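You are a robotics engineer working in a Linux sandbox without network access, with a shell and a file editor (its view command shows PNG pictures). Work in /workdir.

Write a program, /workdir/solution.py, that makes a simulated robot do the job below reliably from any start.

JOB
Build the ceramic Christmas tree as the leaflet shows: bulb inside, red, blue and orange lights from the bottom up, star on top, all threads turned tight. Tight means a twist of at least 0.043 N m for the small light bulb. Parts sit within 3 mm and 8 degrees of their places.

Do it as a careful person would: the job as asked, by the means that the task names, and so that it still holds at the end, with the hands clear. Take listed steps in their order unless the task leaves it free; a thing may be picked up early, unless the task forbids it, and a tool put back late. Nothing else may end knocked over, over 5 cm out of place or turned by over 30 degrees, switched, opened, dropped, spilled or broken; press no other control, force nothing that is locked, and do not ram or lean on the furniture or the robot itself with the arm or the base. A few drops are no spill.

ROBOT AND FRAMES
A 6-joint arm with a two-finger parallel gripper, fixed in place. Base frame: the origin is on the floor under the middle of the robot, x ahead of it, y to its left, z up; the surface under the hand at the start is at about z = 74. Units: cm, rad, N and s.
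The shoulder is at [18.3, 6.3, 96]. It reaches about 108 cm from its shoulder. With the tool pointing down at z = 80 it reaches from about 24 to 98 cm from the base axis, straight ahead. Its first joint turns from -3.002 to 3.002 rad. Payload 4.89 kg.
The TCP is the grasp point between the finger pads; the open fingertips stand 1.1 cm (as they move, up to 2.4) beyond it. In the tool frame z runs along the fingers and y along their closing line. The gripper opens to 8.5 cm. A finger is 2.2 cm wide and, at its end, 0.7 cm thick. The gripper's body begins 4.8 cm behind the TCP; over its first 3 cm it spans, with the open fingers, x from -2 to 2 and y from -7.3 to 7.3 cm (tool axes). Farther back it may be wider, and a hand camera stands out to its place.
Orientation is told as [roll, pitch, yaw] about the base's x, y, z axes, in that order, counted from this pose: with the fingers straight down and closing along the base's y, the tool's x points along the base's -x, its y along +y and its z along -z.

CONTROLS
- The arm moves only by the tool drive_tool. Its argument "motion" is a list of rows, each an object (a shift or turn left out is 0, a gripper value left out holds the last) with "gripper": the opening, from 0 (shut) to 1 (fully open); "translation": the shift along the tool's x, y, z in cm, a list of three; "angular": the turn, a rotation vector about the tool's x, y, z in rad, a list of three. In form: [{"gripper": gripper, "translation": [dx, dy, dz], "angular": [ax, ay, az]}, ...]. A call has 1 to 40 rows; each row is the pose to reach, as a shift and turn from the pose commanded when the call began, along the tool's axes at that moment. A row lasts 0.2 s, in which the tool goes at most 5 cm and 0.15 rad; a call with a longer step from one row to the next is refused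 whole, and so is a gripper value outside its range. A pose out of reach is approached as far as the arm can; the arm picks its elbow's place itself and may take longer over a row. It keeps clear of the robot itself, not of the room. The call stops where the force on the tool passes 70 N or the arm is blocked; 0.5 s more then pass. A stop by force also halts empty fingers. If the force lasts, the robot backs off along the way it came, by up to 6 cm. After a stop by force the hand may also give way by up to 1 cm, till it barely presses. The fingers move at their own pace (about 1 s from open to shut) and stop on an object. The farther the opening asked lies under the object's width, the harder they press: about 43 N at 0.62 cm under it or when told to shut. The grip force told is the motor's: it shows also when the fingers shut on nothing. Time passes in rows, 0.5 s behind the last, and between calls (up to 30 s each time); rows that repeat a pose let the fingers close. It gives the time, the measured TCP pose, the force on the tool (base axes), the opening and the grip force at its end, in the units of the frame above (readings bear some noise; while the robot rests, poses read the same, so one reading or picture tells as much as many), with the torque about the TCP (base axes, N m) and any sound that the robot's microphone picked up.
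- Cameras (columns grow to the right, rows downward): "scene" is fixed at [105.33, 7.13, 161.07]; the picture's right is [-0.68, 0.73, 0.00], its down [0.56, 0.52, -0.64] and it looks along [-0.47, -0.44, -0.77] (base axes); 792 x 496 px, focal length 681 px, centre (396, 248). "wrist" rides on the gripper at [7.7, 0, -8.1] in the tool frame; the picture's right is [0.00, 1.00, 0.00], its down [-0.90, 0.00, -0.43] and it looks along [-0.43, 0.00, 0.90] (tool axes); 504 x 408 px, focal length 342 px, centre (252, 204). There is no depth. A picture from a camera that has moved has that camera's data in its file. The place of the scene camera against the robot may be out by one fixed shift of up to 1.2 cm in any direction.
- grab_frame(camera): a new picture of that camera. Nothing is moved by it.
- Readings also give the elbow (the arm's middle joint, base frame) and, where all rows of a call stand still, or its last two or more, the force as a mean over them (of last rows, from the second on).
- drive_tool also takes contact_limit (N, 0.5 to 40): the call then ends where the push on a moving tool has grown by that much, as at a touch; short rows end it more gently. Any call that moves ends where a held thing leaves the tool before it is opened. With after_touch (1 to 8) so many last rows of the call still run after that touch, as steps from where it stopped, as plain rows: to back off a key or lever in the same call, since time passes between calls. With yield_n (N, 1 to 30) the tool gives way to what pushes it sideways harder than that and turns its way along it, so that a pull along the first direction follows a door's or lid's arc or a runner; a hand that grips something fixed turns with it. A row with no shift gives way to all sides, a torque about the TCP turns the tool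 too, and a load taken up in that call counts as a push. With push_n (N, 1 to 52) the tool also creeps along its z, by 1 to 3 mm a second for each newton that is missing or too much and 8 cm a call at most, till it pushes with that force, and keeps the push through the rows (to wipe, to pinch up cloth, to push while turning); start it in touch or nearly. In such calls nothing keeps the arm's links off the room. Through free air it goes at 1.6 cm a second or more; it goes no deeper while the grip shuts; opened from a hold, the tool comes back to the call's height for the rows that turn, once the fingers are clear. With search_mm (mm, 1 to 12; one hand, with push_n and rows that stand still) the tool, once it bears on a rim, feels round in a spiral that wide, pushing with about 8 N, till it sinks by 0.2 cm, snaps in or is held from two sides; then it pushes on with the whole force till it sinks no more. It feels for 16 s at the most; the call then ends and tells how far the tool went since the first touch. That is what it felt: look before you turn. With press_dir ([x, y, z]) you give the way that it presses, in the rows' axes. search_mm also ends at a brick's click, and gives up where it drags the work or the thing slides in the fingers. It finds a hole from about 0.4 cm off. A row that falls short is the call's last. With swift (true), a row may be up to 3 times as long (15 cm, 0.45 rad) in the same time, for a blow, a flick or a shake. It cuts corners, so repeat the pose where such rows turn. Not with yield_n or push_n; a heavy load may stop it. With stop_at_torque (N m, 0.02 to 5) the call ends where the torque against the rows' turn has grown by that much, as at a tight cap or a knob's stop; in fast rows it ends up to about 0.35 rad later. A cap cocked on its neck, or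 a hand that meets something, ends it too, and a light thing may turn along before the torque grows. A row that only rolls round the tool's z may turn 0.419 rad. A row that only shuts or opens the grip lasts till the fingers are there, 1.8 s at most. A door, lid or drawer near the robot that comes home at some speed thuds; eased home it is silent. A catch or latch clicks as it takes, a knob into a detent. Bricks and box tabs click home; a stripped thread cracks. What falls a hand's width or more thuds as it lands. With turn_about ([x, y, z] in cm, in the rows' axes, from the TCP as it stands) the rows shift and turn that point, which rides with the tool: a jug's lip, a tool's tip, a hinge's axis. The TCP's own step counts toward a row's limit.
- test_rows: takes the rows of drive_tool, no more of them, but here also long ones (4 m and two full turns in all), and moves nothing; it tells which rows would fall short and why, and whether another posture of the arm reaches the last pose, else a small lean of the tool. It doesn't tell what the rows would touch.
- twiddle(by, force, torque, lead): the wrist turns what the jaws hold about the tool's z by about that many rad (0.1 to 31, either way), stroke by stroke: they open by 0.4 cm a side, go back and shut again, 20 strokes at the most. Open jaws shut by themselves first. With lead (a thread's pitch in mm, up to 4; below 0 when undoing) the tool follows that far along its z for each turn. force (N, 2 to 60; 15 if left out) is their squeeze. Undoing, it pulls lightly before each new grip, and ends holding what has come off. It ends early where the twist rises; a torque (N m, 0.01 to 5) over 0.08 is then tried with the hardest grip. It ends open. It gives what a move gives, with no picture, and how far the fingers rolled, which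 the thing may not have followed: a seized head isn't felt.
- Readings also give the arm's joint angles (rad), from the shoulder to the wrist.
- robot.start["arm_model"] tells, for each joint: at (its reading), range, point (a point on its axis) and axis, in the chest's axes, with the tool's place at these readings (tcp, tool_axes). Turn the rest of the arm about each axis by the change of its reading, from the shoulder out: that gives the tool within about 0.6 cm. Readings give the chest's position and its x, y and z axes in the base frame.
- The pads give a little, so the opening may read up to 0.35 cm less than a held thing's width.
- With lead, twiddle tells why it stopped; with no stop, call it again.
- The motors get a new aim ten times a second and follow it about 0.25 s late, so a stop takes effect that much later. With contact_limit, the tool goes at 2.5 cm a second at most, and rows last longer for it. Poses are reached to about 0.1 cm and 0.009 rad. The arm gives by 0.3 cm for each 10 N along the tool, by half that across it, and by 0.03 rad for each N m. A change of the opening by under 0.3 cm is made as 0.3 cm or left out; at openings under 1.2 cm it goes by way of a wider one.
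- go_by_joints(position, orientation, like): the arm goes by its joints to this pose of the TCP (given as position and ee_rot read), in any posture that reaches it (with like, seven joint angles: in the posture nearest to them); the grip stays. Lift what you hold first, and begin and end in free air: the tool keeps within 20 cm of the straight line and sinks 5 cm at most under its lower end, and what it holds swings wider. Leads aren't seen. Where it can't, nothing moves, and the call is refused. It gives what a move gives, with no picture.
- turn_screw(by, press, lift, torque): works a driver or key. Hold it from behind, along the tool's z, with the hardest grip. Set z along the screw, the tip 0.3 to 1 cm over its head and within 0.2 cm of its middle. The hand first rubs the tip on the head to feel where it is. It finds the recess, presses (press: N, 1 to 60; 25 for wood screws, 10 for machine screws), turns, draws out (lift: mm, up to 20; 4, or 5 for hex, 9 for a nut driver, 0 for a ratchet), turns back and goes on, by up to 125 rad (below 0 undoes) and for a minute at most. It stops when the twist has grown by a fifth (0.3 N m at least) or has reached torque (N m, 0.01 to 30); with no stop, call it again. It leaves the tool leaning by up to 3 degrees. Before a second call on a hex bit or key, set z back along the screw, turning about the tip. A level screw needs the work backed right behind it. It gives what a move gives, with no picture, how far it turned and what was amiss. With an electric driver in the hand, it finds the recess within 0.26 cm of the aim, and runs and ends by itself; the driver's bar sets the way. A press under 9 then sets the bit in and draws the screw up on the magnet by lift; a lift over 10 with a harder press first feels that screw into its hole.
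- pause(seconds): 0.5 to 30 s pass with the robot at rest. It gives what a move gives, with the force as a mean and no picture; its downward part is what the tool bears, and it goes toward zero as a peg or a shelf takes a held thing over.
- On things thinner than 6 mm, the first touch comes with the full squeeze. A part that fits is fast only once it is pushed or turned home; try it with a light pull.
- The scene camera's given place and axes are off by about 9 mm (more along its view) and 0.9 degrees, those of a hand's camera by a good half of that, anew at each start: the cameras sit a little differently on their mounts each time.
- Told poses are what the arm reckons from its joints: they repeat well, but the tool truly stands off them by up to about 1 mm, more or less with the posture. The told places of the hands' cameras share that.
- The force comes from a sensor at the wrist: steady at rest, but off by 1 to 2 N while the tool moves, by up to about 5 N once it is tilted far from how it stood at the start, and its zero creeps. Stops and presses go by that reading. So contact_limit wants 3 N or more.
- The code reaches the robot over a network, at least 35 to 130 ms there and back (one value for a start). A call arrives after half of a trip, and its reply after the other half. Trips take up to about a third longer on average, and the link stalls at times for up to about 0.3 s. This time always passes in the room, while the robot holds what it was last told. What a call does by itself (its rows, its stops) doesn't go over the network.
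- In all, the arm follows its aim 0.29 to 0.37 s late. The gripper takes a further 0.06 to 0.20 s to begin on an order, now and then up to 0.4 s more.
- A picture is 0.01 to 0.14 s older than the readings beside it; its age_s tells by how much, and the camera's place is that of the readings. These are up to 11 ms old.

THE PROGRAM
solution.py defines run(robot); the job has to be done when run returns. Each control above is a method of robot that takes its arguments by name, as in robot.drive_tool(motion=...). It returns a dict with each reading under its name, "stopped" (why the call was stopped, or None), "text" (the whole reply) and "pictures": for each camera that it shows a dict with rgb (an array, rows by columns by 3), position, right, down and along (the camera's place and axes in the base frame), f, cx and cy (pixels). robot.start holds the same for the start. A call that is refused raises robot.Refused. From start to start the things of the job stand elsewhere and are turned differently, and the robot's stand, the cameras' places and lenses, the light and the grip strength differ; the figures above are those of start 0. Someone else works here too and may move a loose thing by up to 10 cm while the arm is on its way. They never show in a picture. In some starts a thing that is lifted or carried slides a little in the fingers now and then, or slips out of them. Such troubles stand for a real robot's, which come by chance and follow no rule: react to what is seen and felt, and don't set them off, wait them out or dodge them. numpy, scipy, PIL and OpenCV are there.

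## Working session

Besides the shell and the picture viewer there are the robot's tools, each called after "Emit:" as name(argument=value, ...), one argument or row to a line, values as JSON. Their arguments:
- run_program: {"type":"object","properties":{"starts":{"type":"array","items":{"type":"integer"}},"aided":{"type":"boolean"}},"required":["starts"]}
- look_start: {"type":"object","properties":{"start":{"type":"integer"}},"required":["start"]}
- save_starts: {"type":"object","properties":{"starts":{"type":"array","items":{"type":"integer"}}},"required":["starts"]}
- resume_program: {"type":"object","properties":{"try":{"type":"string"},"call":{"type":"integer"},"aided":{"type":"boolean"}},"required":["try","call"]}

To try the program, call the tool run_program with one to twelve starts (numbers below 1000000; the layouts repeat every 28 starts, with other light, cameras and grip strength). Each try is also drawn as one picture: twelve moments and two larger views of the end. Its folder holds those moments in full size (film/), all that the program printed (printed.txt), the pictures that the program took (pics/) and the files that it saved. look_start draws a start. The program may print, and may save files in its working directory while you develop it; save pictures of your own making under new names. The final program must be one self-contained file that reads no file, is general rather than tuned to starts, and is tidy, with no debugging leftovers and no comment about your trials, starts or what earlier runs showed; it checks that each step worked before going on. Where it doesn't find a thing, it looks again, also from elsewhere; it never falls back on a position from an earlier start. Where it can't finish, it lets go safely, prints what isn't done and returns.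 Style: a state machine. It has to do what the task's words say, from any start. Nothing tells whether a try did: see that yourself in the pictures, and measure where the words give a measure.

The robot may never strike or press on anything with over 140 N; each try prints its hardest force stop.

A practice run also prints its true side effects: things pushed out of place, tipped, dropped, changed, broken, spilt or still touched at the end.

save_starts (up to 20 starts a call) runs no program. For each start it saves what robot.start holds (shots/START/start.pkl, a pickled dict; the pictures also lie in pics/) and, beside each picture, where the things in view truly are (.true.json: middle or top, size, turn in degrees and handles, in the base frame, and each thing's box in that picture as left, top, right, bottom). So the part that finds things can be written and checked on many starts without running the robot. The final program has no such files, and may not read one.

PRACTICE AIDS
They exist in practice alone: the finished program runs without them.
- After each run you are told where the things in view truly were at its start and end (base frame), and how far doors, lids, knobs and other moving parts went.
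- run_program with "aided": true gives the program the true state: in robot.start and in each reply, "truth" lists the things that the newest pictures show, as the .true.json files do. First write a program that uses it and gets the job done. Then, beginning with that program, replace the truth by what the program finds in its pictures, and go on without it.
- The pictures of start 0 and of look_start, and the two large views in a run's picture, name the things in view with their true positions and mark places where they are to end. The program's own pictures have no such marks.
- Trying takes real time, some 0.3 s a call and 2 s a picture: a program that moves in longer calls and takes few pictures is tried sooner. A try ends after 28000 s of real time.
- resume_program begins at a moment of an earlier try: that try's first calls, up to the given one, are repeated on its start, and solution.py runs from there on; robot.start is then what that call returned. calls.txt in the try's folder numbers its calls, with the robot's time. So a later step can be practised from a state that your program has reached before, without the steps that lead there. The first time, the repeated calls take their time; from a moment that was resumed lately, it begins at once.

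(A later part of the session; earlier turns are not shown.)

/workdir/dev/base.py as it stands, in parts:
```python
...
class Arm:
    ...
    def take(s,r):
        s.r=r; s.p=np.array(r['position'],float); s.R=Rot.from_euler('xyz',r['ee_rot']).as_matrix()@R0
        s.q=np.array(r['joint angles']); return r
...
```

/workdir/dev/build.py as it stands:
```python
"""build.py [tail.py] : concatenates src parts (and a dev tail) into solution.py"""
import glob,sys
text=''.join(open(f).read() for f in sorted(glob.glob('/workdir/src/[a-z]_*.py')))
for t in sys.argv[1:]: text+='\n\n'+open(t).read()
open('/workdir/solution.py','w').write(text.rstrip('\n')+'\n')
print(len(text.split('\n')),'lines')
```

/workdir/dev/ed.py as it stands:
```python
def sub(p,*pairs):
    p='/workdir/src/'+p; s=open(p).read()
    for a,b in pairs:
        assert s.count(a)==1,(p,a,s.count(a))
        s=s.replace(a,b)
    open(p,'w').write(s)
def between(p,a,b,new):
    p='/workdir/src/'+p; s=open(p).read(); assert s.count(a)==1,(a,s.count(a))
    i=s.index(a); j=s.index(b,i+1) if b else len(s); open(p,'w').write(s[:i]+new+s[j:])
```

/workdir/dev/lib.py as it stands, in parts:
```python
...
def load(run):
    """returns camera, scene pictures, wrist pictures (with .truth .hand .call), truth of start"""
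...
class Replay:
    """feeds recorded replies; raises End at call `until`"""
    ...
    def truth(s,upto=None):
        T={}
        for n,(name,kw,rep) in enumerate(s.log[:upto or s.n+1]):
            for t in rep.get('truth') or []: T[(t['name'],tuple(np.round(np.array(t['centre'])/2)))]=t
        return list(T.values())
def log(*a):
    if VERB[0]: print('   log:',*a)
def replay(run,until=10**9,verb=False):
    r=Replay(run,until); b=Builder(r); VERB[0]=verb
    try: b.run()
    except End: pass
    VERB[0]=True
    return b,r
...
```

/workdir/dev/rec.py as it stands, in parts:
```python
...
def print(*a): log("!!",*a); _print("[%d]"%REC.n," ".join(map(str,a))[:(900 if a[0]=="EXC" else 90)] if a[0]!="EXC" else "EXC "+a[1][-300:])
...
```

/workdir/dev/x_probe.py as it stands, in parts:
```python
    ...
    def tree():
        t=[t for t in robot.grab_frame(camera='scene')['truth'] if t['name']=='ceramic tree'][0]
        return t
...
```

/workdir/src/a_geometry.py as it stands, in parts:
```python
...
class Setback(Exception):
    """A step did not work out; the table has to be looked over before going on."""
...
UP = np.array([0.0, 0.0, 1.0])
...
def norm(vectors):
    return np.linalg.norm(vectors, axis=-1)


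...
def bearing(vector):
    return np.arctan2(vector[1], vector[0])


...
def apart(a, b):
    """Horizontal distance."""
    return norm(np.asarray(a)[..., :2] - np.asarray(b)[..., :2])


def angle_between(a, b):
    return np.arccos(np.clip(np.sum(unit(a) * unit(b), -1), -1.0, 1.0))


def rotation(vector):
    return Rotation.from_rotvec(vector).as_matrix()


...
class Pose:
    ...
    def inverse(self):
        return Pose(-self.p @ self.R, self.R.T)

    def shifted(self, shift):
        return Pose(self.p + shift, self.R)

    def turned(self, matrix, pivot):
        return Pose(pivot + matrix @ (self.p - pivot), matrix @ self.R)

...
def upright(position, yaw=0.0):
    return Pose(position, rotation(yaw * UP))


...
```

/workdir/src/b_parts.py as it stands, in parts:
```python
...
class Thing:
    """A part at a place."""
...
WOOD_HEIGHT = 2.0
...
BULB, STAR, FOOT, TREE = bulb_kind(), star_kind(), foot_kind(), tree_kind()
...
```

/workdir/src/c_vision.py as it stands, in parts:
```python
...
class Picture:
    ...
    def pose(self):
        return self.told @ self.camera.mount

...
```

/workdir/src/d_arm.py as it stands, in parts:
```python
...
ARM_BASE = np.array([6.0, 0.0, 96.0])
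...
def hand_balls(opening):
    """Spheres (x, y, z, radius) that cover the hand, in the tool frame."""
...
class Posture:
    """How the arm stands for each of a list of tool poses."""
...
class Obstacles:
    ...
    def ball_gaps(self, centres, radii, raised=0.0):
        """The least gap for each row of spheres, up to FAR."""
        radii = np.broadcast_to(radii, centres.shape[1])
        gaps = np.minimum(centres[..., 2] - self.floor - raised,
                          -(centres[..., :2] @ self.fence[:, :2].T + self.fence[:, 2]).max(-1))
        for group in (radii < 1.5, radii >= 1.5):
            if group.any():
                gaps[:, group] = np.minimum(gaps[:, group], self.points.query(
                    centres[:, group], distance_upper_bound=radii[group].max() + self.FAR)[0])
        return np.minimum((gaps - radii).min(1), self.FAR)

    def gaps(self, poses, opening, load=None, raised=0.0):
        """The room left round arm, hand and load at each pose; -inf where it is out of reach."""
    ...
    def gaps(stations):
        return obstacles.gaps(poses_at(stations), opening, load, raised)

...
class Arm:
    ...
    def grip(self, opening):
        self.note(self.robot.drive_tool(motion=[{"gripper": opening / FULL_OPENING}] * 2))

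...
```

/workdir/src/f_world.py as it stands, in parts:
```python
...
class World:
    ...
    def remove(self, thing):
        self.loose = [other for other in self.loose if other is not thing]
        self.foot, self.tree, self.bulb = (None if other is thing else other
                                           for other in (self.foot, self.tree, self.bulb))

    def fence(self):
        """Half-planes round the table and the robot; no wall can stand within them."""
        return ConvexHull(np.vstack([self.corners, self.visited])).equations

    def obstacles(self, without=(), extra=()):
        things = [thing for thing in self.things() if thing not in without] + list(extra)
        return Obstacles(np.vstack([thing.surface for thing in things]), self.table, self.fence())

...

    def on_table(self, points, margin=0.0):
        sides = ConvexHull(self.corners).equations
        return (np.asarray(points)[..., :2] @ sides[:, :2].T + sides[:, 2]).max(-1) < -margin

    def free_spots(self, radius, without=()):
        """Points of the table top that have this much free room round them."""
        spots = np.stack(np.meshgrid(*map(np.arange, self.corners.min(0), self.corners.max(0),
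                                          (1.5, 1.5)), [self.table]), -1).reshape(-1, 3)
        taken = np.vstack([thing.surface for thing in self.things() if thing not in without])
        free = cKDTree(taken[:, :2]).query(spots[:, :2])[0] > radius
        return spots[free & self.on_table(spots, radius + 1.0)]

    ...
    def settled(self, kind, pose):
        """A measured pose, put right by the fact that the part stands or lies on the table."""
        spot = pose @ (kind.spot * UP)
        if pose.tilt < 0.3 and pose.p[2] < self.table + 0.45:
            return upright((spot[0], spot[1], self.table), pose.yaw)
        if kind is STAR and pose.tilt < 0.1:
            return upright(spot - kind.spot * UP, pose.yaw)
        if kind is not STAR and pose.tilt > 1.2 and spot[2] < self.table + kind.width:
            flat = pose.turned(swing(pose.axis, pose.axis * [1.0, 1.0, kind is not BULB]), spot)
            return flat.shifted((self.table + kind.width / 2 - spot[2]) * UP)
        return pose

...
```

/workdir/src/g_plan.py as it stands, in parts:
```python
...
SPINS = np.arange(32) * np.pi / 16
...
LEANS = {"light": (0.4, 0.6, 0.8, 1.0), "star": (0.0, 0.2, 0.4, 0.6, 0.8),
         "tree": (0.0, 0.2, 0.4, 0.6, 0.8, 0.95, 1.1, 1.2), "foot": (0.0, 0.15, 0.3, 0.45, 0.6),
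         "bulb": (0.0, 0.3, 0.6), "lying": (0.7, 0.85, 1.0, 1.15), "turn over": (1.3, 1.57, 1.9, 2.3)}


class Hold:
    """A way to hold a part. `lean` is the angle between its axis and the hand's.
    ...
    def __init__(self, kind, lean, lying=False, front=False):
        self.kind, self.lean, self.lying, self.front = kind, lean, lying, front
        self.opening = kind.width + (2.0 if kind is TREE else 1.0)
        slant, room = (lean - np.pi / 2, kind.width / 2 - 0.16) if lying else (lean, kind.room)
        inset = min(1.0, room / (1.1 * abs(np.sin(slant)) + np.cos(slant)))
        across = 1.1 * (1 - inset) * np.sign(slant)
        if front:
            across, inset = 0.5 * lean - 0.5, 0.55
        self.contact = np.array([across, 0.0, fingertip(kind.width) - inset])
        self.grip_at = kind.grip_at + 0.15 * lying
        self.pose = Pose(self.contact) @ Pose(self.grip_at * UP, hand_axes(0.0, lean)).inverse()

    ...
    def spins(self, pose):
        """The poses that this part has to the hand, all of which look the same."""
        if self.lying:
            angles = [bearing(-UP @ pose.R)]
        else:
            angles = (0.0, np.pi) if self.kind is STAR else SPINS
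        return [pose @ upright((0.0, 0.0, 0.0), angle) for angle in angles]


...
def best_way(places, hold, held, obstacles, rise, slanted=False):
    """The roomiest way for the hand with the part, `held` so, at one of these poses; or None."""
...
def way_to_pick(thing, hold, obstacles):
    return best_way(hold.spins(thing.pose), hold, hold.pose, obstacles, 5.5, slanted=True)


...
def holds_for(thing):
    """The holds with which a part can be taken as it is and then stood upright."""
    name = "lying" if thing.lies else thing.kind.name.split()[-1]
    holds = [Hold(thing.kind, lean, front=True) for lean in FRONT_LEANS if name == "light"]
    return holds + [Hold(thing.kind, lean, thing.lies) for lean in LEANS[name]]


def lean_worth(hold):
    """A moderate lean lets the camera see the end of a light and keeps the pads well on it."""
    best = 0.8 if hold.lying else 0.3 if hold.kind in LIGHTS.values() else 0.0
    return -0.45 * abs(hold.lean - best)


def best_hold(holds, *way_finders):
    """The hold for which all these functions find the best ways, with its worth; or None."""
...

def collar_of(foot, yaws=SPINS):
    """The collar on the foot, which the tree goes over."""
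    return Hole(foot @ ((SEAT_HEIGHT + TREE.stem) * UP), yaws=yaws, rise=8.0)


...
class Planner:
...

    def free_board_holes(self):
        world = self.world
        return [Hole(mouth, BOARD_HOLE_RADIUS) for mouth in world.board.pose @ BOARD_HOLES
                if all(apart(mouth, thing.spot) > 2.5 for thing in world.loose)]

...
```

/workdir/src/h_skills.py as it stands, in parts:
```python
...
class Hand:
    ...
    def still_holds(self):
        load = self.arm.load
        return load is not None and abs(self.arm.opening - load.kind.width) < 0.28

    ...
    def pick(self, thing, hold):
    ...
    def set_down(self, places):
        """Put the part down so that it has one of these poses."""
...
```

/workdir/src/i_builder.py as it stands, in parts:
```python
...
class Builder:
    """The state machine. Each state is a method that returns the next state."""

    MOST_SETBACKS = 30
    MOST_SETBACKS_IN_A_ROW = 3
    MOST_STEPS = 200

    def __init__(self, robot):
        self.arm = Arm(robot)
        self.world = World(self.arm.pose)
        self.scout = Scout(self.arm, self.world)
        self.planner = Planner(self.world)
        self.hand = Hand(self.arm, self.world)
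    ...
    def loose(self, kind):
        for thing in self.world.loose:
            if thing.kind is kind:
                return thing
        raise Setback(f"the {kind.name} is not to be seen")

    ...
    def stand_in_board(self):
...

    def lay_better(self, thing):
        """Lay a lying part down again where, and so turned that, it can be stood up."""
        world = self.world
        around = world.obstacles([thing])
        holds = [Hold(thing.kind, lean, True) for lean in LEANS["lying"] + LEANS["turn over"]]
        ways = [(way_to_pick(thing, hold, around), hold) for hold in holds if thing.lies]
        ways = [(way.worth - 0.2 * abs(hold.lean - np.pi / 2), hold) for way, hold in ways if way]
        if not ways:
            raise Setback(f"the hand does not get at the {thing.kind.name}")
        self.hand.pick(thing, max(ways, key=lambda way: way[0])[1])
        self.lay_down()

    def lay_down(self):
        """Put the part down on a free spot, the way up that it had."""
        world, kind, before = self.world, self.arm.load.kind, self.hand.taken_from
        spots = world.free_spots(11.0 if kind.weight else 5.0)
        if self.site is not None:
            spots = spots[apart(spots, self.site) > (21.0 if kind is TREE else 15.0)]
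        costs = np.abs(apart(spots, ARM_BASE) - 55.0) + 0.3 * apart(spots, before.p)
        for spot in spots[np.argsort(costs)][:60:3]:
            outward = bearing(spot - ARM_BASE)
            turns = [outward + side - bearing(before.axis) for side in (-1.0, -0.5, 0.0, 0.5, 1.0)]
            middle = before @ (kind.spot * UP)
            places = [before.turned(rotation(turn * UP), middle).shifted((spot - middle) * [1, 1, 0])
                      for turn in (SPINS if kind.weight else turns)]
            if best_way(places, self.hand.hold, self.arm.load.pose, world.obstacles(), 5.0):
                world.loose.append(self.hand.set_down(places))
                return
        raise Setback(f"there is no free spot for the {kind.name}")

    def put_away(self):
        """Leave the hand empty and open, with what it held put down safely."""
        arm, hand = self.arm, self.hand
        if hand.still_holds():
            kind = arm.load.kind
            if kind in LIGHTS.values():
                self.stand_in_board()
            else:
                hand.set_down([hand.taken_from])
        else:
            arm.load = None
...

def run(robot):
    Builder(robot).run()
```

```bash
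cd /workdir; cat src/c_vision.py
```

```text
# ---------------------------------------------------------------------------------------------
# Pictures
# ---------------------------------------------------------------------------------------------

TABLE_CHROMA = np.array([0.09, -0.18])      # log(R/G) and log(B/G) of the table top
TABLE_BRIGHTNESS = 145.0
CONTRASTS = {"red": (1.0, -1.25, 0.0), "orange": (1.0, -1.25, 0.0), "blue": (-0.5, -0.55, 1.0),
             "yellow": (0.0, 1.0, -1.4), "brass": (0.3, 0.7, -1.5), "green": (-1.6, 1.5, 0.0),
             "white": (-0.6, 0.0, 1.0), "dark": (-0.2, -0.3, -0.2), "wood": (0.75, 0.0, -1.1)}


def chroma(image):
    logs = np.log(image + 4.0)
    return logs[..., 0] - logs[..., 1], logs[..., 2] - logs[..., 1]


def sample(image, pixels):
    pixels = np.asarray(pixels, np.float32)
    return cv2.remap(image, pixels[..., 0], pixels[..., 1], cv2.INTER_LINEAR,
                     borderMode=cv2.BORDER_REPLICATE)


def paint_hull(canvas, pixels):
    hull = cv2.convexHull(np.round(np.asarray(pixels) * 16).astype(np.int32))
    cv2.fillConvexPoly(canvas, hull, 1, shift=4)


class Camera:
    """What is learnt about a camera: how it sits on its mount, and its colour balance."""

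    def __init__(self):
        self.mount = Pose()
        self.gain = np.ones(3, np.float32)

    def balance(self, pictures):
        """Scale the channels so that the table top gets its usual colour."""
        pixels = np.vstack([cv2.blur(picture.rgb, (5, 5))[::6, ::6].reshape(-1, 3)
                            for picture in pictures]).astype(np.float32)
        colours, middle = np.stack(chroma(pixels), 1), TABLE_CHROMA
        for window in (0.08, 0.06, 0.04, 0.04):
            table = (norm(colours - middle) < window) & (pixels[:, 1] > 60)
            if table.mean() < 0.06:
                return
            middle = np.median(colours[table], 0)
        red, blue = np.exp(TABLE_CHROMA - middle)
        self.gain = np.float32([red, 1.0, blue]) * TABLE_BRIGHTNESS / np.median(pixels[table, 1])
        for picture in pictures:
            picture.forget()


class Picture:
    """A picture with its camera's geometry and the colour masks drawn from it."""

    def __init__(self, data, camera, fingers=()):
        self.rgb, self.camera = data["rgb"], camera
        self.told = Pose(data["position"], np.c_[data["right"], data["down"], data["along"]])
        self.focal = data["f"]
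        self.centre = np.array([data["cx"], data["cy"]]) - 0.5
        self.size = np.array(self.rgb.shape[1::-1])
        hidden = np.zeros(self.rgb.shape[:2], np.uint8)
        for corners in fingers:
            paint_hull(hidden, self.project(corners))
        self.hidden = hidden > 0
        self.forget()

    def forget(self):
        self._masks, self._contrasts = None, {}

    @property
    def pose(self):
        return self.told @ self.camera.mount

    def depth(self, points):
        return (self.pose.inverse() @ points)[..., 2]

    def project(self, points):
        local = self.pose.inverse() @ points
        return local[..., :2] / np.maximum(local[..., 2:], 0.5) * self.focal + self.centre

    def rays(self, pixels):
        flat = (np.asarray(pixels, float) - self.centre) / self.focal
        return unit(np.concatenate([flat, np.ones_like(flat[..., :1])], -1) @ self.pose.R.T)

    def on_plane(self, pixels, z):
        rays, eye = self.rays(pixels), self.pose.p
        return eye + rays * ((z - eye[2]) / np.minimum(rays[..., 2:], -1e-3))

    def lookup(self, image, pixels):
        index = np.clip(np.round(pixels), 0, self.size - 1).astype(int)
        return image[index[..., 1], index[..., 0]]

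    def open_at(self, pixels, margin=2):
        """Which pixels lie in the picture and clear of the fingers."""
        inside = ((pixels >= margin) & (pixels < self.size - margin)).all(-1)
        return inside & ~self.lookup(self.hidden, pixels)

    def shows(self, points, margin=2):
        return self.open_at(self.project(points), margin) & (self.depth(points) > 3.0)

    def balanced(self):
        return cv2.GaussianBlur(self.rgb.astype(np.float32), (0, 0), 0.6) * self.camera.gain

    def mask(self, colour):
        if self._masks is None:
            image = self.balanced()
            (a, b), light = chroma(image), image[..., 1] / TABLE_BRIGHTNESS
            golden = (a > 0.03) & (a < 0.46)
            self._masks = {
                "table": (np.abs(a - 0.09) < 0.07) & (np.abs(b + 0.185) < 0.06) & (light > 0.3),
                "white": (np.abs(a - 0.02) < 0.09) & (b > -0.125) & (b < 0.1) & (light > 0.45),
                "paper": (np.abs(a - 0.04) < 0.09) & (b > -0.17) & (b < 0.05) & (light > 0.45),
                "wood": (a > 0.15) & (a < 0.46) & (b < -0.27) & (b > -0.8),
                "green": (a < -0.13) & (b < -0.06) & (light < 1.1),
                "dark": (light < 0.4) & (np.abs(a) < 0.3) & (np.abs(b) < 0.35),
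                "red": (a > 0.62) & (b > -0.1 - 0.45 * a),
                "orange": (a > 0.43) & (b < -0.1 - 0.7 * a) & (b < -0.55),
                "blue": (b > 0.3) & (b > a + 0.4) & (image[..., 2] > 30),
                "yellow": golden & (b < -1.05),
                "brass": golden & (b < -0.42),
            }
        return self._masks[colour]

    def contrast(self, colour):
        """An image that is bright on things of this colour and darker around them."""
        if colour not in self._contrasts:
            self._contrasts[colour] = self.balanced() @ np.float32(CONTRASTS[colour])
        return self._contrasts[colour]

    def patches(self, colour):
        """Middles and areas (px^2) of the whole patches of a colour."""
        mask = cv2.morphologyEx(self.mask(colour).astype(np.uint8), cv2.MORPH_CLOSE,
                                np.ones((3, 3), np.uint8))
        _, _, stats, middles = cv2.connectedComponentsWithStats(mask)
        corner, extent, area = stats[:, :2], stats[:, 2:4], stats[:, 4]
        whole = (corner > 0).all(1) & (corner + extent < self.size).all(1) & (area >= 12)
        whole &= self.open_at(np.nan_to_num(middles))
        return middles[whole], area[whole]

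    def dots(self):
        """Middles and diameters (px) of the dark, round spots on a brighter ground."""
        grey = self.balanced()[..., :2].mean(2)
        ground = cv2.morphologyEx(grey, cv2.MORPH_CLOSE,
                                  cv2.getStructuringElement(cv2.MORPH_ELLIPSE, (21, 21)))
        dark = ((grey < 0.55 * ground) & (ground > 55) & ~self.hidden).astype(np.uint8)
        count, labels, stats, _ = cv2.connectedComponentsWithStats(dark, connectivity=4)
        found = []
        for index in range(1, count):
            x, y, width, height, area = stats[index]
            if not (5 <= area <= 330 and area > 0.5 * width * height
                    and 4 <= x < self.size[0] - width - 4 and 4 <= y < self.size[1] - height - 4):
                continue
            window = np.s_[y - 4:y + height + 4, x - 4:x + width + 4]
            spot = (labels[window] == index).astype(np.uint8)
            near = cv2.dilate(spot, np.ones((3, 3), np.uint8))
            rim = grey[window][cv2.dilate(spot, np.ones((5, 5), np.uint8)) > near]
            inner, outer = np.percentile(grey[window][spot > 0], 30), np.percentile(rim, 25)
            if np.percentile(rim, 10) < max(1.5 * inner, 50.0):
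                continue
            moments = cv2.moments(near * np.clip(
                (0.9 * outer - grey[window]) / (0.9 * outer - 1.2 * inner), 0.0, 1.0))
            found.append([x - 4 + moments["m10"] / moments["m00"],
                          y - 4 + moments["m01"] / moments["m00"], max(width, height)])
        found = np.array(found).reshape(-1, 3)
        return found[:, :2], found[:, 2]


# ---------------------------------------------------------------------------------------------
# Fitting shapes to pictures
# ---------------------------------------------------------------------------------------------

def contour(picture, outline, pose):
    """Points along a shape's silhouette: (in its own frame, pixels, outward normals, colour)."""
    hulls = []
    for corners, colour in outline:
        pixels = picture.project(pose @ corners).astype(np.float32)
        order = cv2.convexHull(pixels, returnPoints=False)[:, 0]
        hulls.append((corners[order], pixels[order], colour))
    for corners, pixels, colour in hulls:
        loop = np.r_[np.arange(len(pixels)), 0]
        run = np.r_[0.0, np.cumsum(norm(np.diff(pixels[loop], axis=0)))]
        marks = np.linspace(0.0, run[-1], int(np.clip(run[-1] / 2.5, 10, 70)), endpoint=False)
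        points = np.stack([np.interp(marks, run, column) for column in corners[loop].T], 1)
        seen = picture.project(pose @ points)
        normals = unit(np.roll(seen, -1, 0) - np.roll(seen, 1, 0))[:, ::-1] * [1.0, -1.0]
        normals *= np.sign(np.sum(normals * (seen - seen.mean(0))))
        keep = picture.open_at(seen - 2.5 * normals, 6)
        for _, other, other_colour in hulls:
            if other is not pixels and other_colour == colour:
                keep &= np.array([cv2.pointPolygonTest(other, tuple(map(float, pixel)), False) < 0
                                  for pixel in seen + 1.2 * normals])
        if keep.any():
            yield points[keep], seen[keep], normals[keep], colour


def edge_offsets(picture, pixels, normals, colour, reach):
    """How far along each normal the colour ends; NaN where no edge is seen."""
    steps = np.arange(-reach - 1.0, reach + 1.01, 0.5)
    spots = pixels[:, None] + steps[:, None] * normals[:, None]
    sideways = (normals[:, ::-1] * [1.0, -1.0])[:, None]
    profile = sum(sample(picture.contrast(colour), spots + k * sideways) for k in (-1, 0, 1)) / 3
    drop, steps = profile[:, :-2] - profile[:, 2:], steps[1:-1]
    weighted = drop * np.exp(-0.5 * (steps / reach) ** 2)
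    peaks = (drop[:, 1:-1] >= drop[:, :-2]) & (drop[:, 1:-1] >= drop[:, 2:])
    best = np.argmax(weighted[:, 1:-1] * peaks, 1) + 1
    rows = np.arange(len(pixels))
    before, top, after = drop[rows, best - 1], drop[rows, best], drop[rows, best + 1]
    shift = 0.25 * (before - after) / np.minimum(before - 2 * top + after, -1e-6)
    return np.where((top > 3.5) & peaks[rows, best - 1], steps[best] + shift, np.nan)


def fit_shape(outline, pose, pictures, slack, reach=6.0, frame=None, start=None):
    """Move a shape onto its edges in the pictures.

    `slack` holds how far it may plausibly be from `pose`: three shifts along and three turns
    about the axes of `frame`. Returns the pose and the share of the silhouette that fits.
    """
    frame = Pose(pose.p) if frame is None else frame
    scale = np.r_[slack, 0.4]       # the last unknown is a common bias of the edges, in pixels
    state = np.zeros(7)
    if start is not None:
        state[:3] = (start @ (pose.inverse() @ frame.p) - frame.p) @ frame.R
        state[3:6] = rotation_vector(start.R @ pose.R.T) @ frame.R

    def placed(values):
        return pose.turned(rotation(frame.R @ values[3:6]), frame.p).shifted(frame.R @ values[:3])

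    share = 0.0
    for span in (reach, reach, max(reach / 2, 2.5), max(reach / 2, 2.5), 2.5, 2.5):
        current, rows, gaps, weights = placed(state), [], [], []
        nudged = [placed(state + 1e-3 * np.eye(7)[k]) for k in range(6)]
        for picture in pictures:
            for points, pixels, normals, colour in contour(picture, outline, current):
                slopes = [np.sum((picture.project(other @ points) - pixels) * normals, 1) / 1e-3
                          for other in nudged]
                rows.append(np.c_[np.stack(slopes, 1), np.ones(len(points))])
                gaps.append(edge_offsets(picture, pixels, normals, colour, span) - state[6])
                weights.append(np.full(len(points), 0.6))
        if not rows:
            return current, 0.0
        rows, gaps, weights = np.vstack(rows), np.concatenate(gaps), np.concatenate(weights)
        found, step = np.isfinite(gaps), np.zeros(7)
        for _ in range(4):
            errors = gaps[found] - rows[found] @ step
            weighted = rows[found].T * weights[found] / (1 + (errors / (0.3 * span)) ** 2)
            step = np.linalg.solve(weighted @ rows[found] + np.diag(scale ** -2.0),
                                   weighted @ gaps[found] - state * scale ** -2.0)
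        state += step
        share = np.sum(np.abs(gaps[found] - rows[found] @ step) < 1.2) / max(len(gaps), 12)
    return placed(state), share


def overlap(outline, pose, pictures):
    """Area (cm^2) of a shape that shows its colours, less the area that does not."""
    total = 0.0
    for picture in pictures:
        shapes = [(picture.project(pose @ corners), colour) for corners, colour in outline]
        everything = np.vstack([pixels for pixels, _ in shapes])
        low = np.clip(everything.min(0) - 1, 0, picture.size - 1).astype(int)
        high = np.clip(everything.max(0) + 2, low + 1, picture.size).astype(int)
        window = np.s_[low[1]:high[1], low[0]:high[0]]
        for colour in {colour for _, colour in shapes}:
            canvas = np.zeros(picture.hidden[window].shape, np.uint8)
            for pixels in (pixels for pixels, other in shapes if other == colour):
                paint_hull(canvas, pixels - low)
            inside = picture.mask(colour)[window][(canvas > 0) & ~picture.hidden[window]]
            scale = picture.depth(pose.p) / picture.focal
            total += (1.6 * inside.sum() - 0.6 * inside.size) * scale ** 2
    return total / len(pictures)


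def crossing(eyes, rays):
    """The point nearest to all these lines of sight."""
    across = np.eye(3) - rays[:, :, None] * rays[:, None, :]
    return np.linalg.solve(across.sum(0), np.einsum("nij,nj->i", across, eyes))


def triangulate(kind, pictures, lowest, highest):
    """Places at which patches of the kind's colour and size agree between pictures.

    Returns (place, pictures that show it), the best supported first.
    """
    sights = [(index, picture.pose.p, picture.rays(middle), area / picture.focal ** 2)
              for index, picture in enumerate(pictures)
              for middle, area in zip(*picture.patches(kind.colour))]
    if len(sights) < 2:
        return []
    source, eyes, rays, solid = (np.array(column) for column in zip(*sights))
    along = np.array([pictures[index].pose.axis for index in source])

    def misses(place):
        offsets = place - eyes
        area = solid * np.sum(offsets * along, 1) ** 2 * np.sum(rays * along, 1)
        miss = norm(np.cross(offsets, rays)) / (0.3 + 0.06 * kind.area[1])
        return np.where((area > kind.area[0]) & (area < kind.area[1]), miss, np.inf)

    options = []
    for i, j in itertools.combinations(range(len(sights)), 2):
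        normal = np.cross(rays[i], rays[j])
        if (source[i] == source[j] or norm(normal) < 0.17
                or abs((eyes[i] - eyes[j]) @ normal) > 1.5 * norm(normal)):
            continue
        place = crossing(eyes[[i, j]], rays[[i, j]])
        miss = misses(place)
        if lowest < place[2] < highest and max(miss[i], miss[j]) < 1.0:
            options.append((np.sum(1.5 - miss[miss < 1.0]), place, np.flatnonzero(miss < 1.0)))
    found, used = [], np.zeros(len(sights), bool)
    for _, place, members in sorted(options, key=lambda option: -option[0]):
        if len(set(source[members[~used[members]]])) >= 2:
            used[members] = True
            views = [pictures[index] for index in sorted(set(source[members]))]
            found.append((crossing(eyes[members], rays[members]), views))
    return found


def resting_axes(kind):
    """A spread of the ways in which a small part can stand, lean or lie."""
    turns = [rotation(angle * UP) for angle in np.arange(16) * np.pi / 8]
    lying = [turn @ rotation([np.pi / 2, 0.0, 0.0]) for turn in turns]
    if kind is STAR:
        return turns[:8] + lying
    return [np.eye(3)] + lying + [turn @ rotation([0.6, 0.0, 0.0]) for turn in turns[::2]]


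def measure_small(kind, place, pictures):
    """The pose of the small part whose colour shows at this place, and how well it fits."""
    pictures = sorted(pictures, key=lambda picture: picture.depth(place))[:3]
    guesses = [Pose(place - kind.spot * R[:, 2], R) for R in resting_axes(kind)]
    guesses.sort(key=lambda guess: -overlap(kind.outline, guess, pictures))
    reach = np.clip(0.5 * pictures[0].focal / pictures[0].depth(place), 3.0, 8.0)
    slack = (0.5, 0.5, 0.5, 0.4, 0.4, 0.4 if kind is STAR else 1e-3)
    fits = [fit_shape(kind.outline, guess, pictures, slack, reach, Pose(place, guess.R))
            for guess in guesses[:3]]
    pose, share = max(fits, key=lambda fit: fit[1])
    filled = overlap(kind.outline, pose, pictures) > 0.3 * kind.area[0]
    return pose, share if filled else 0.0


def match_pattern(pattern, poses, sightings, tolerance):
    """Score each pose by how many pattern points have a sighting on them.

    A sighting is (picture, pixels, indices of the pattern points that the pixels may be).
    """
    points = np.array([pose @ pattern for pose in poses])
    scores = np.zeros(len(poses))
    for picture, pixels, indices in sightings:
        if len(pixels):
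            gaps = cKDTree(pixels).query(picture.project(points[:, indices]))[0]
            gaps *= picture.depth(points[:, indices]) / picture.focal
            scores += np.clip(1 - (gaps / tolerance) ** 2, 0.0, None).sum(1)
    return scores


def pair_up(points, sightings, tolerance):
    """The (picture, pattern indices, pixels) of the sightings that lie on these points."""
    pairs = []
    for picture, pixels, indices in sightings:
        if len(pixels):
            indices = np.asarray(indices)
            gaps, nearest = cKDTree(pixels).query(picture.project(points[indices]))
            close = gaps * picture.depth(points[indices]) / picture.focal < tolerance
            if close.any():
                pairs.append((picture, indices[close], pixels[nearest[close]]))
    return pairs


def fit_pattern(pattern, pose, sightings, slack, tolerances=(0.6, 0.3)):
    """Refine a pose on point sightings; returns it with the pairs that were used."""
    def placed(values):
        return Pose(pose.p + values[:3], rotation(values[3:]) @ pose.R)

    def errors(values):
        points = placed(values) @ pattern
        return np.concatenate([(picture.project(points[indices]) - pixels).ravel()
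                               for picture, indices, pixels in pairs] + [0.6 * values / slack])

    state, pairs = np.zeros(6), []
    for tolerance in tolerances:
        pairs = pair_up(placed(state) @ pattern, sightings, tolerance)
        state = least_squares(errors, state, loss="soft_l1", f_scale=0.8, x_scale=slack).x
    return placed(state), pairs
```

```bash
cd /workdir/dev; cat > q1.py <<'E'
from lib import *
for run,until in (('019_start18',None),):
    print(open(f'/workdir/runs/{run}/log.txt').read()[:2500])
print(open(f'/workdir/runs/019_start10/log.txt').read()[:2500])
E
python q1.py; cat ed.py v.py; nproc
```

```text
[0] STATE survey
[47] STATE decide
[47] site [ 64.25 -51.    73.98] foot [ 70.56 -51.74  74.  ]
[47] STATE make_room
[63] held orange light [ 0.04 -0.02 -0.  ] share 0.93
[65] insert orange light lean 0.4 miss [0. 0.] sunk 1.23/1.15 now [ 0.05 -0.03] tilt 0.00 F [0.6 1.  1.8]
[68] STATE decide
[68] STATE move_foot
[83] set_down foot [ 0.02 -0.09  0.04] tilt 0.00 F [-1.1 -0.5 -4.6]
[92] STATE decide
[92] STATE insert_bulb
[96] !! insert_bulb: the hand does not get at the bulb
[96] STATE recover
[96] STATE survey
[132] STATE decide
[132] STATE insert_bulb
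[136] !! insert_bulb: the hand does not get at the bulb
[136] STATE recover
[136] STATE survey
[168] STATE decide
[168] STATE insert_bulb
[172] !! insert_bulb: the hand does not get at the bulb
[173] !! Not done: bulb screwed tight, tree on its foot, red light (place 1), red light (place 2), red light (place 3), red light (place 4), blue light (place 5), blue light (place 6), blue light (place 7), blue light (place 8), orange light (place 9), orange light (place 10), orange light (place 11), orange light (place 12), star (place 13).

[0] STATE survey
[47] STATE decide
[47] site [ 64.75 -51.    73.98] foot [ 64.31 -59.1   73.98]
[47] STATE make_room
[61] held orange light [-0.04 -0.03 -0.  ] share 0.86
[63] insert orange light lean 0.4 miss [0. 0.] sunk 1.19/1.12 now [-0.08 -0.07] tilt 0.00 F [1.1 0.4 0.4]
[66] STATE decide
[66] STATE move_foot
[76] set_down foot [-0.04  0.01  0.03] tilt 0.00 F [-0.4  0.2 -7.4]
[85] STATE decide
[85] STATE insert_bulb
[99] set_down bulb [ 0.04 -0.03 -0.01] tilt 1.57 F [0.3 1.2 0.7]
[101] STATE decide
[101] STATE insert_bulb
[101] !! insert_bulb: no place to look from
[101] STATE recover
[101] STATE survey
[136] STATE decide
[136] STATE insert_bulb
[151] set_down bulb [-0.01 -0.    0.01] tilt 1.57 F [0.7 1.6 1.4]
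[153] STATE decide
[153] STATE insert_bulb
[153] !! insert_bulb: no place to look from
[153] STATE recover
[153] STATE survey
[191] STATE decide
[191] STATE insert_bulb
[195] !! insert_bulb: the bulb is not where it was
[196] !! Not done: bulb screwed tight, tree on its foot, red light (place 1), red light (place 2), red light (place 3), red light (place 4), blue light (place 5), blue light (place 6), blue light (place 7), blue light (place 8), orange light (place 9), orange light (place 10), orange light (place 11), orange light (place 12), star (place 13).

def sub(p,*pairs):
    p='/workdir/src/'+p; s=open(p).read()
    for a,b in pairs:
        assert s.count(a)==1,(p,a,s.count(a))
        s=s.replace(a,b)
    open(p,'w').write(s)
def between(p,a,b,new):
    p='/workdir/src/'+p; s=open(p).read(); assert s.count(a)==1,(a,s.count(a))
    i=s.index(a); j=s.index(b,i+1) if b else len(s); open(p,'w').write(s[:i]+new+s[j:])
"""v.py RUN call [call..] : tile wrist pictures"""
from lib import *
ims=[]
for a in sys.argv[1:]:
    if '_start' in a: r=Replay(a); continue
    if a.startswith('s='): continue
    n=int(a)
    while r.log[n][0]!='grab_frame': n-=1
    im=list(unslim(r.log[n][2])['pictures'].values())[0]['rgb'].copy(); cv2.putText(im,str(n),(5,20),0,.7,(255,255,0),2); ims.append(im)
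s=[float(a[2:]) for a in sys.argv if a.startswith('s=')] or [0.75]
tile(ims,min(len(ims),4 if len(ims)!=6 else 3),'/tmp/a.png',s[0])
2
```

```bash
cd /workdir/dev; cat > q2.py <<'E'
from lib import *
b,r=replay('019_start18',96)
w=b.world
bulb=b.loose(BULB)
print('bulb',bulb.pose.p,bulb.pose.axis,'corners',w.corners)
print('truth',[(t['name'],np.round(t['centre'],1)) for t in r.truth() if t['name'].split()[-1] not in('light',)][:20])
print('board',w.board.pose.p,w.board.pose.yaw,[k.pose.p for k in w.blocks],'tree',w.tree.pose.p)
around=w.obstacles([bulb])
for lean in LEANS['lying']+LEANS['turn over']:
    h=Hold(BULB,lean,True)
    place=h.spins(bulb.pose)[0]; hand=place@h.pose.inverse()
    P=Posture([hand])
    balls=hand_balls(round(h.opening,1)); c=hand@balls[:,:3]
    d=around.points.query(c)[0]-balls[:,3]; dl=around.points.query(P.links[0])[0]-5.4
    fl=-(P.links[0][:,:2]@around.fence[:,:2].T+around.fence[:,2]).max(-1)-5.4
    fb=-(c[:,:2]@around.fence[:,:2].T+around.fence[:,2]).max(-1)-balls[:,3]
    print(lean,'gap',around.gaps([hand],h.opening),'spare',P.spare,'roll',P.roll,'things hand %.2f links %.2f fence links %.2f hand %.2f floor %.2f'%(d.min(),dl.min(),fl.min(),fb.min(),(c[:,2]-balls[:,3]-around.floor).min()),around.points.data[around.points.query(P.links[0][dl.argmin()])[1]])
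E
python q2.py; python - <<'E'
import cv2
a=cv2.imread('/workdir/shots/18/pics/000_scene.png') 
import glob; print(glob.glob('/workdir/shots/18/*')+glob.glob('/workdir/shots/18/*/*'))
E
```

```text
insert_bulb: the hand does not get at the bulb
bulb [ 27.05 -51.36  75.08] [-0.13  0.99  0.  ] corners [[ 136.75 -102.  ]
 [ 135.75  -46.5 ]
 [ 132.25  -29.  ]
 [   5.75  -29.5 ]
 [   5.75  -98.  ]]
truth [('ceramic tree foot', array([ 70.5, -51.7,  76.8])), ('ceramic tree', array([ 92.6, -53.9,  83.9])), ('tree star', array([ 45. , -63.1,  78.1])), ('small light bulb', array([ 26.7, -48.9,  75.1])), ('ceramic tree foot', array([ 70.6, -51.7,  82.2])), ('ceramic tree foot', array([ 64.3, -51. ,  81.9])), ('ceramic tree foot', array([ 64.2, -51.1,  77.7])), ('ceramic tree foot', array([ 64.3, -51.1,  76.8]))]
board [ 41.54 -48.49  73.99] 0.0027050781803388733 [array([ 36.59, -63.02,  74.02]), array([ 45.04, -63.09,  74.07])] tree [ 92.71 -53.73  74.03]
0.7 gap [-inf] spare [-2.65] roll [-3.13] things hand 1.45 links 10.46 fence links 7.52 hand 19.91 floor 0.25 [ 32.57 -41.36  75.98]
0.85 gap [-inf] spare [-2.64] roll [-3.13] things hand 1.73 links 11.08 fence links 7.51 hand 19.91 floor 0.26 [ 32.57 -41.36  75.98]
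1.0 gap [-inf] spare [-2.63] roll [-3.13] things hand 1.99 links 11.24 fence links 7.51 hand 19.91 floor 0.25 [ 34.82 -43.51  78.63]
1.15 gap [-inf] spare [-2.64] roll [-3.13] things hand 2.21 links 11.45 fence links 7.52 hand 19.92 floor 0.24 [ 34.82 -43.51  78.63]
1.3 gap [-inf] spare [-2.64] roll [-3.13] things hand 2.36 links 11.74 fence links 7.53 hand 19.92 floor 0.21 [ 34.82 -43.51  78.63]
1.57 gap [-inf] spare [-2.67] roll [-3.13] things hand 2.31 links 12.40 fence links 7.56 hand 19.93 floor 0.14 [ 34.82 -43.51  78.63]
1.9 gap [-inf] spare [-2.7] roll [-3.13] things hand 2.04 links 12.45 fence links 7.61 hand 19.93 floor 0.22 [ 32.61 -53.69  75.98]
2.3 gap [-inf] spare [-2.76] roll [-3.13] things hand 1.13 links 9.09 fence links 7.68 hand 19.94 floor 0.26 [ 33.58 -60.04  76.02]
['/workdir/shots/18/start.pkl', '/workdir/shots/18/pics', '/workdir/shots/18/pics/000_wrist.true.json', '/workdir/shots/18/pics/000_scene.png', '/workdir/shots/18/pics/000_wrist.json', '/workdir/shots/18/pics/000_scene.json', '/workdir/shots/18/pics/000_scene.true.json', '/workdir/shots/18/pics/000_wrist.png']
```

```bash
cd /workdir/dev; cat > e1.py <<'E'
from ed import *
sub('g_plan.py',
('''         "bulb": (0.0, 0.3, 0.6), "lying": (0.7, 0.85, 1.0, 1.15), "turn over": (1.3, 1.57, 1.9, 2.3)}
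''','''         "bulb": (0.0, 0.3, 0.6), "lying": (0.7, 0.85, 1.0, 1.15)}
SHIFTING_LEANS = (0.7, 1.0, 1.3, 1.57, 1.9, 2.3, -1.15, -1.57, -1.9, -2.3)  # of a part that stays lying
'''),
('''        slant, room = (lean - np.pi / 2, kind.width / 2 - 0.16) if lying else (lean, kind.room)
''','''        slant, room = lean, kind.room
        if lying:
            slant, room = lean - np.copysign(np.pi / 2, lean), kind.width / 2 - 0.16
'''),
('''            angles = [bearing(-UP @ pose.R)]
''','''            angles = [bearing(-np.sign(self.lean) * UP @ pose.R)]
'''))
sub('f_world.py',
('''        if kind is STAR and pose.tilt < 0.1:
            return upright(spot - kind.spot * UP, pose.yaw)
''','''        if pose.tilt < 0.2 and abs(pose.p[2] + kind.stem - self.table - WOOD_HEIGHT) < 0.3:
            return upright((spot[0], spot[1], self.table + WOOD_HEIGHT - kind.stem), pose.yaw)
'''),
('''fact that the part stands or lies on the table."""''','''fact that the part stands or lies on something."""'''),
('''    def on_table(self, points, margin=0.0):
        sides = ConvexHull(self.corners).equations
        return (np.asarray(points)[..., :2] @ sides[:, :2].T + sides[:, 2]).max(-1) < -margin
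''','''    def on_table(self, points, margin=0.0):
        return depth_within(ConvexHull(self.corners).equations, points) > margin
'''))
sub('d_arm.py',
('''        gaps = np.minimum(centres[..., 2] - self.floor - raised,
                          -(centres[..., :2] @ self.fence[:, :2].T + self.fence[:, 2]).max(-1))
''','''        gaps = np.minimum(centres[..., 2] - self.floor - raised, depth_within(self.fence, centres))
'''))
sub('a_geometry.py',
('''def angle_between(a, b):''','''def depth_within(sides, points):
    """How far points lie inside a convex polygon, given by the equations of its sides."""
    return -(np.asarray(points)[..., :2] @ sides[:, :2].T + sides[:, 2]).max(-1)


def angle_between(a, b):'''))
between('i_builder.py','    def lay_better(self, thing):','\n\ndef run(robot)','''    def lay_better(self, thing):
        """Lay a lying part down again where, and so turned that, it can be stood up."""
        around = self.world.obstacles([thing])
        holds = [Hold(thing.kind, lean, True) for lean in SHIFTING_LEANS if thing.lies]
        found = best_hold(holds, lambda hold: way_to_pick(thing, hold, around))
        if found is None:
            raise Setback(f"the hand does not get at the {thing.kind.name}")
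        self.hand.pick(thing, found[0])
        self.lay_down()

    def lay_down(self):
        """Put the part down, the way up that it had, on a free spot where it is easy to take."""
        world, kind, before = self.world, self.arm.load.kind, self.hand.taken_from
        obstacles, middle = world.obstacles(), before @ (kind.spot * UP)
        before = before.shifted((world.table - (before @ kind.surface)[:, 2].min()) * UP)
        for spot in self.planner.resting_spots(kind, middle, self.site):
            places = [before.turned(rotation(turn * UP), middle).shifted((spot - middle) * [1, 1, 0])
                      for turn in SPINS[::2]]
            places = [place for place in places if easy_to_take(Thing(kind, place), obstacles)]
            if places and best_way(places, self.hand.hold, self.arm.load.pose, obstacles, 5.0):
                world.put(self.hand.set_down(places))
                return
        raise Setback(f"there is no free spot for the {kind.name}")

    def put_away(self):
        """Leave the hand empty and open, with what it held put down safely."""
        arm, hand = self.arm, self.hand
        if hand.still_holds():
            try:
                if arm.load.kind in (BULB, TREE, FOOT):
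                    self.world.put(hand.set_down([hand.taken_from]))
                else:
                    self.stand_in_board()
            except Setback as trouble:
                print(f"put_away: {trouble}")
        if hand.still_holds():
            self.lay_down()
        arm.load = None
        if arm.opening < 2.0:
            arm.grip(2.4)
''')
sub('f_world.py',
('''    def fence(self):''','''    def put(self, thing):
        if thing.kind is FOOT:
            self.foot = thing
        elif thing.kind is TREE:
            self.tree = thing
        else:
            self.loose.append(thing)

    def fence(self):'''))
sub('g_plan.py',
('''def collar_of(''','''def easy_to_take(thing, obstacles):
    """Whether the hand has ample room to take a part so that it can be stood upright."""
    way = way_to_pick(thing, holds_for(thing)[1], obstacles)
    return way is not None and way.worth > 0.5


def collar_of('''),
('''    def free_board_holes(self):''','''    def resting_spots(self, kind, near, site):
        """Free spots to put a part down on, the handiest first."""
        world = self.world
        spots = world.free_spots(11.0 if kind.weight else 4.5)
        if site is not None and kind is not FOOT:
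            spots = spots[apart(spots, site) > (21.0 if kind is TREE else 15.0)]
        costs = (np.abs(apart(spots, ARM_BASE) - 60.0) + 0.3 * apart(spots, near)
                 + 2.0 * np.maximum(24.0 - depth_within(world.fence(), spots), 0.0)
                 + 2.0 * np.maximum(9.0 - depth_within(ConvexHull(world.corners).equations, spots), 0.0))
        return spots[np.argsort(costs)][:90:3]

    def free_board_holes(self):'''),
('''    best = 0.8 if hold.lying else''','''    best = np.copysign(0.8, hold.lean) if hold.lying else'''))
E
python e1.py; cat > q3.py <<'E'
from lib import *
for run,n in (('019_start18',96),('019_start10',89)):
    b,r=replay(run,n)
    w=b.world; bulb=b.loose(BULB); around=w.obstacles([bulb])
    print(run,bulb.pose.p,bulb.pose.axis,r.n)
    for lean in SHIFTING_LEANS:
        h=Hold(BULB,lean,True); way=way_to_pick(bulb,h,around); print(lean,way and round(way.worth,2),end='; ')
    found=best_hold([Hold(BULB,l,True) for l in SHIFTING_LEANS],lambda h:way_to_pick(bulb,h,around))
    hold=found[0]; way=way_to_pick(bulb,hold,around)
    b.arm.load=Thing(BULB,hold.pose); b.hand.hold=hold; b.hand.taken_from=way.place; w.remove(bulb)
    def sd(places):
        wy=best_way(places,hold,hold.pose,w.obstacles(),5.0); print('\nset',hold.lean,len(places),wy.place.p,wy.place.axis); return Thing(BULB,wy.place)
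    b.hand.set_down=sd
    t=time.time(); b.lay_down(); print(time.time()-t)
E
python q3.py; cat h1.py
```

```text
019_start18 [ 27.05 -51.36  75.08] [-0.13  0.99  0.  ] 96
0.7 None; 1.0 None; 1.3 None; 1.57 None; 1.9 None; 2.3 None; -1.15 0.79; -1.57 None; -1.9 0.77; -2.3 0.81; 
set -1.15 9 [ 24.4  -60.19  75.16] [0.26 0.97 0.  ]
0.07912683486938477
019_start10 [ 29.66 -81.84  75.08] [-0.16 -0.99  0.  ] 89
0.7 None; 1.0 None; 1.3 None; 1.57 None; 1.9 0.76; 2.3 0.75; -1.15 None; -1.57 None; -1.9 0.48; -2.3 0.49; 
set 1.9 11 [ 43.94 -41.77  75.17] [ 0.85 -0.52  0.  ]
0.12897372245788574
from lib import *
run=sys.argv[1]; lo,hi=int(sys.argv[2]),int(sys.argv[3]); ims=[]
old=Hand.look_at_load
def new(s):
    before=s.part; P=old(s); r=s.arm.robot; k=s.arm.load.kind
    if r.n>=lo:
        mid={'bulb':2.6,'star':3.35,'tree':10.05}.get(k.name,1.9)
        c=s.part@(mid*UP); T=[t for t in r.log[r.n][2]['truth'] if k.name.split()[0] in t['name'] and 'holder' not in t['name'] and 'foot' not in t['name']]
        t=min(T,key=lambda t:norm(t['centre']-c)) if T else None
        R=s.arm.pose.R
        print(r.n,k.name,'lean',s.hold.lean,'before',(before@(mid*UP)-t['centre'])@R if t else None,'after',(c-t['centre'])@R if t else None,'tilt %.0f %.0f true'%(np.degrees(before.tilt),np.degrees(s.part.tilt)),t and t['tilt'],'h %.2f'%s.part.p[2])
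        im=cv2.resize(P.rgb[150:390,172:332],None,fx=2,fy=2,interpolation=cv2.INTER_CUBIC)
        for _,px,_,_ in contour(P,k.outline,s.part):
            for u in px: cv2.circle(im,tuple(np.round((u-[172,150])*2+.5).astype(int)),0,(0,255,0),1)
        cv2.putText(im,str(r.n),(5,20),0,.6,(255,255,0),2); ims.append(im) if (len(sys.argv)<5 or str(r.n) in sys.argv[4:]) else 0
    return P
Hand.look_at_load=new
replay(run,hi); tile(ims[:10],5,'/tmp/a.png',0.9)
```

```bash
cd /workdir/dev; python - <<'E'
from ed import *
sub('g_plan.py',('''    return way is not None and way.worth > 0.5
''','''    return way is not None and way.worth > 0.5 and abs(Posture([way.hand]).roll[0]) < 2.0
'''))
E
python q3.py | grep set; cat tr.py; grep -n "insert\|held\|!!" ../runs/019_start0/log.txt | sed -n '/\[35[0-9]\]/,/\[43/p' | cut -c1-150; python - <<'E'
from lib import *
r=Replay('019_start0')
for n in range(356,375):
    if r.log[n][0]=='grab_frame':
        print(n,[t for t in r.log[n][2]['truth'] if 'blue' in t['name'] and t['centre'][2]>85][:1])
E
```

```text
set -1.15 6 [ 22.39 -58.65  75.16] [0.87 0.5  0.  ]
set 1.9 7 [ 43.94 -41.77  75.17] [ 0.85 -0.52  0.  ]
"""tr.py RUNPREFIX : jumps of true places while not near the TCP; and slides while held"""
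from lib import *
for d in sorted(glob.glob(f'/workdir/runs/{sys.argv[1]}*')):
    r=Replay(d.split('/')[-1]); prev=None; out=[]
    for n,(name,kw,rep) in enumerate(r.log):
        if 'position' in rep: pose=Pose(rep['position'],Rotation.from_euler('xyz',rep['ee_rot']).as_matrix()@FINGERS_DOWN); op=rep['opening']; gf=rep['grip_force']
        T=rep.get('truth')
        if not T: continue
        if prev is None: prev={}
        for nm in {t['name'] for t in T}:
            cur=[np.array(t['centre']) for t in T if t['name']==nm]; old=prev.setdefault(nm,[])
            for t,c in zip([t for t in T if t['name']==nm],cur):
                held=gf>3 and 'holder' not in nm and norm(((pose.inverse()@c)-[0,0,1.8])*[1,3,1])<(13 if nm=='ceramic tree' else 5 if 'foot' in nm else 1.7)
                loc=pose.inverse()@c
                if held:
                    h=prev.get('held')
                    if h is not None and h[0]==nm and norm(loc-h[1])>0.22: out.append(f'[{n}] slide {nm} {(loc-h[1]).round(2)} world {(pose.R@(loc-h[1])).round(2)} tilt {t["tilt"]} op {op}')
                    if h is None or h[0]!=nm or norm(loc-h[1])>0.22: prev['held']=(nm,loc)
                    prev['seen']=n
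                elif not any(norm(c-o)<0.6 for o in old):
                    if len(old)>=(4 if 'peg light' in nm and 'holder' not in nm else 1) and n-prev.get('seen',-9)>2 and not ('bulb' in nm and t['tilt']<3): out.append(f'[{n}] new {nm} {c} tilt {t["tilt"]}')
                    old.append(c)
        if gf<3: prev['held']=None
    print('== '+d.split('/')[-1],*out[:12],sep='\n   ')
360 [{'name': 'blue peg light', 'centre': [64.1, -43.5, 86.9], 'size': [1.3, 1.3, 3.8], 'yaw': 52.0, 'tilt': 0, 'foot_top_z': [85.0, 88.8]}]
367 [{'name': 'blue peg light', 'centre': [64.1, -43.5, 86.9], 'size': [1.3, 1.3, 3.8], 'yaw': 52.0, 'tilt': 0, 'foot_top_z': [85.0, 88.8]}]
```

```bash
cd /workdir/dev; grep -n "insert\|held\|!!" ../runs/019_start0/log.txt | awk -F'[][]' '$2>=345 && $2<=440' | cut -c1-150; python - <<'E'
from lib import *
r=Replay('019_start0')
for n in range(356,385):
    if r.log[n][0]=='grab_frame':
        k=n
        while 'position' not in r.log[k][2]: k-=1
        p=np.array(r.log[k][2]['position'])
        print(n,p,r.log[k][2]['opening'],[t for t in r.log[n][2]['truth'] if 'blue' in t['name'] and norm(t['centre']-p)<4][:1])
E
```

```text
57:[360] held blue light [ 0.05  0.02 -0.  ] share 0.49
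58:[364] insert blue light lean 0.12 miss [0. 0.] sunk -0.27/1.15 now [ 0.04 -0.02] tilt 0.01 F [ 0.1 -1.2  0.1]
59:[367] held blue light [-0.01  0.01 -0.  ] share 0.45
60:[372] insert blue light lean 0.12 miss [0. 0.] sunk -0.29/1.15 now [ 0.01 -0.  ] tilt 0.01 F [-0.3 -1.1  0.3]
61:[375] held blue light [-0.01 -0.02  0.  ] share 0.48
62:[379] insert blue light lean 0.12 miss [0.17 0.  ] sunk -0.23/1.15 now [0.19 0.01] tilt 0.01 F [-0.7 -1.4 -0.1]
63:[382] held blue light [ 0.03 -0.    0.  ] share 0.44
64:[386] insert blue light lean 0.12 miss [0.   0.17] sunk -0.26/1.15 now [0.01 0.22] tilt 0.01 F [ 0.1 -1.   0. ]
65:[389] held blue light [-0.02 -0.01  0.  ] share 0.51
66:[393] insert blue light lean 0.12 miss [-0.17  0.  ] sunk -0.29/1.15 now [-0.19  0.01] tilt 0.01 F [ 0.3 -1.  -0.5]
67:[396] held blue light [-0.02  0.01 -0.  ] share 0.46
68:[400] insert blue light lean 0.12 miss [-0.   -0.17] sunk -0.29/1.15 now [-0.01 -0.11] tilt 0.01 F [ 0.1 -0.9  0. ]
69:[403] held blue light [ 0.02 -0.02  0.  ] share 0.41
70:[407] insert blue light lean 0.12 miss [0.36 0.  ] sunk 0.84/1.15 now [ 0.36 -0.01] tilt 0.01 F [ 0.3 -0.6  0.5]
73:[425] held blue light [-0.   -0.04  0.  ] share 0.37
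74:[427] insert blue light lean 0.85 miss [0. 0.] sunk 0.36/0.47 now [-0. -0.] tilt 0.01 F [-1.2 -0.1 -2.6]
77:[435] !! fit_light: the blue light is not where it was
360 [ 77.26 -41.4   92.38] 1.24 [{'name': 'blue peg light', 'centre': [76.5, -41.6, 90.1], 'size': [1.3, 1.3, 3.8], 'yaw': -99.0, 'tilt': 9, 'foot_top_z': [88.1, 92.1]}]
367 [ 77.1  -41.62  92.39] 1.24 [{'name': 'blue peg light', 'centre': [76.3, -41.8, 90.2], 'size': [1.3, 1.3, 3.8], 'yaw': -99.0, 'tilt': 9, 'foot_top_z': [88.2, 92.2]}]
375 [ 77.22 -41.62  92.36] 1.24 [{'name': 'blue peg light', 'centre': [76.5, -41.8, 90.1], 'size': [1.3, 1.3, 3.8], 'yaw': -98.0, 'tilt': 9, 'foot_top_z': [88.1, 92.1]}]
382 [ 77.19 -41.65  92.26] 1.24 [{'name': 'blue peg light', 'centre': [76.4, -41.8, 90.0], 'size': [1.3, 1.3, 3.8], 'yaw': -98.0, 'tilt': 9, 'foot_top_z': [88.0, 92.0]}]
```

```bash
cd /workdir
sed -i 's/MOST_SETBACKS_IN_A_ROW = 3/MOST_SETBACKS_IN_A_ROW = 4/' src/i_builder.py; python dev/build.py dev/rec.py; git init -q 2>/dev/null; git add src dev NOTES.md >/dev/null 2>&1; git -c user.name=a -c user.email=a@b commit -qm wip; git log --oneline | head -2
```

```text
2257 linesbash: git: command not found
bash: git: command not found
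```

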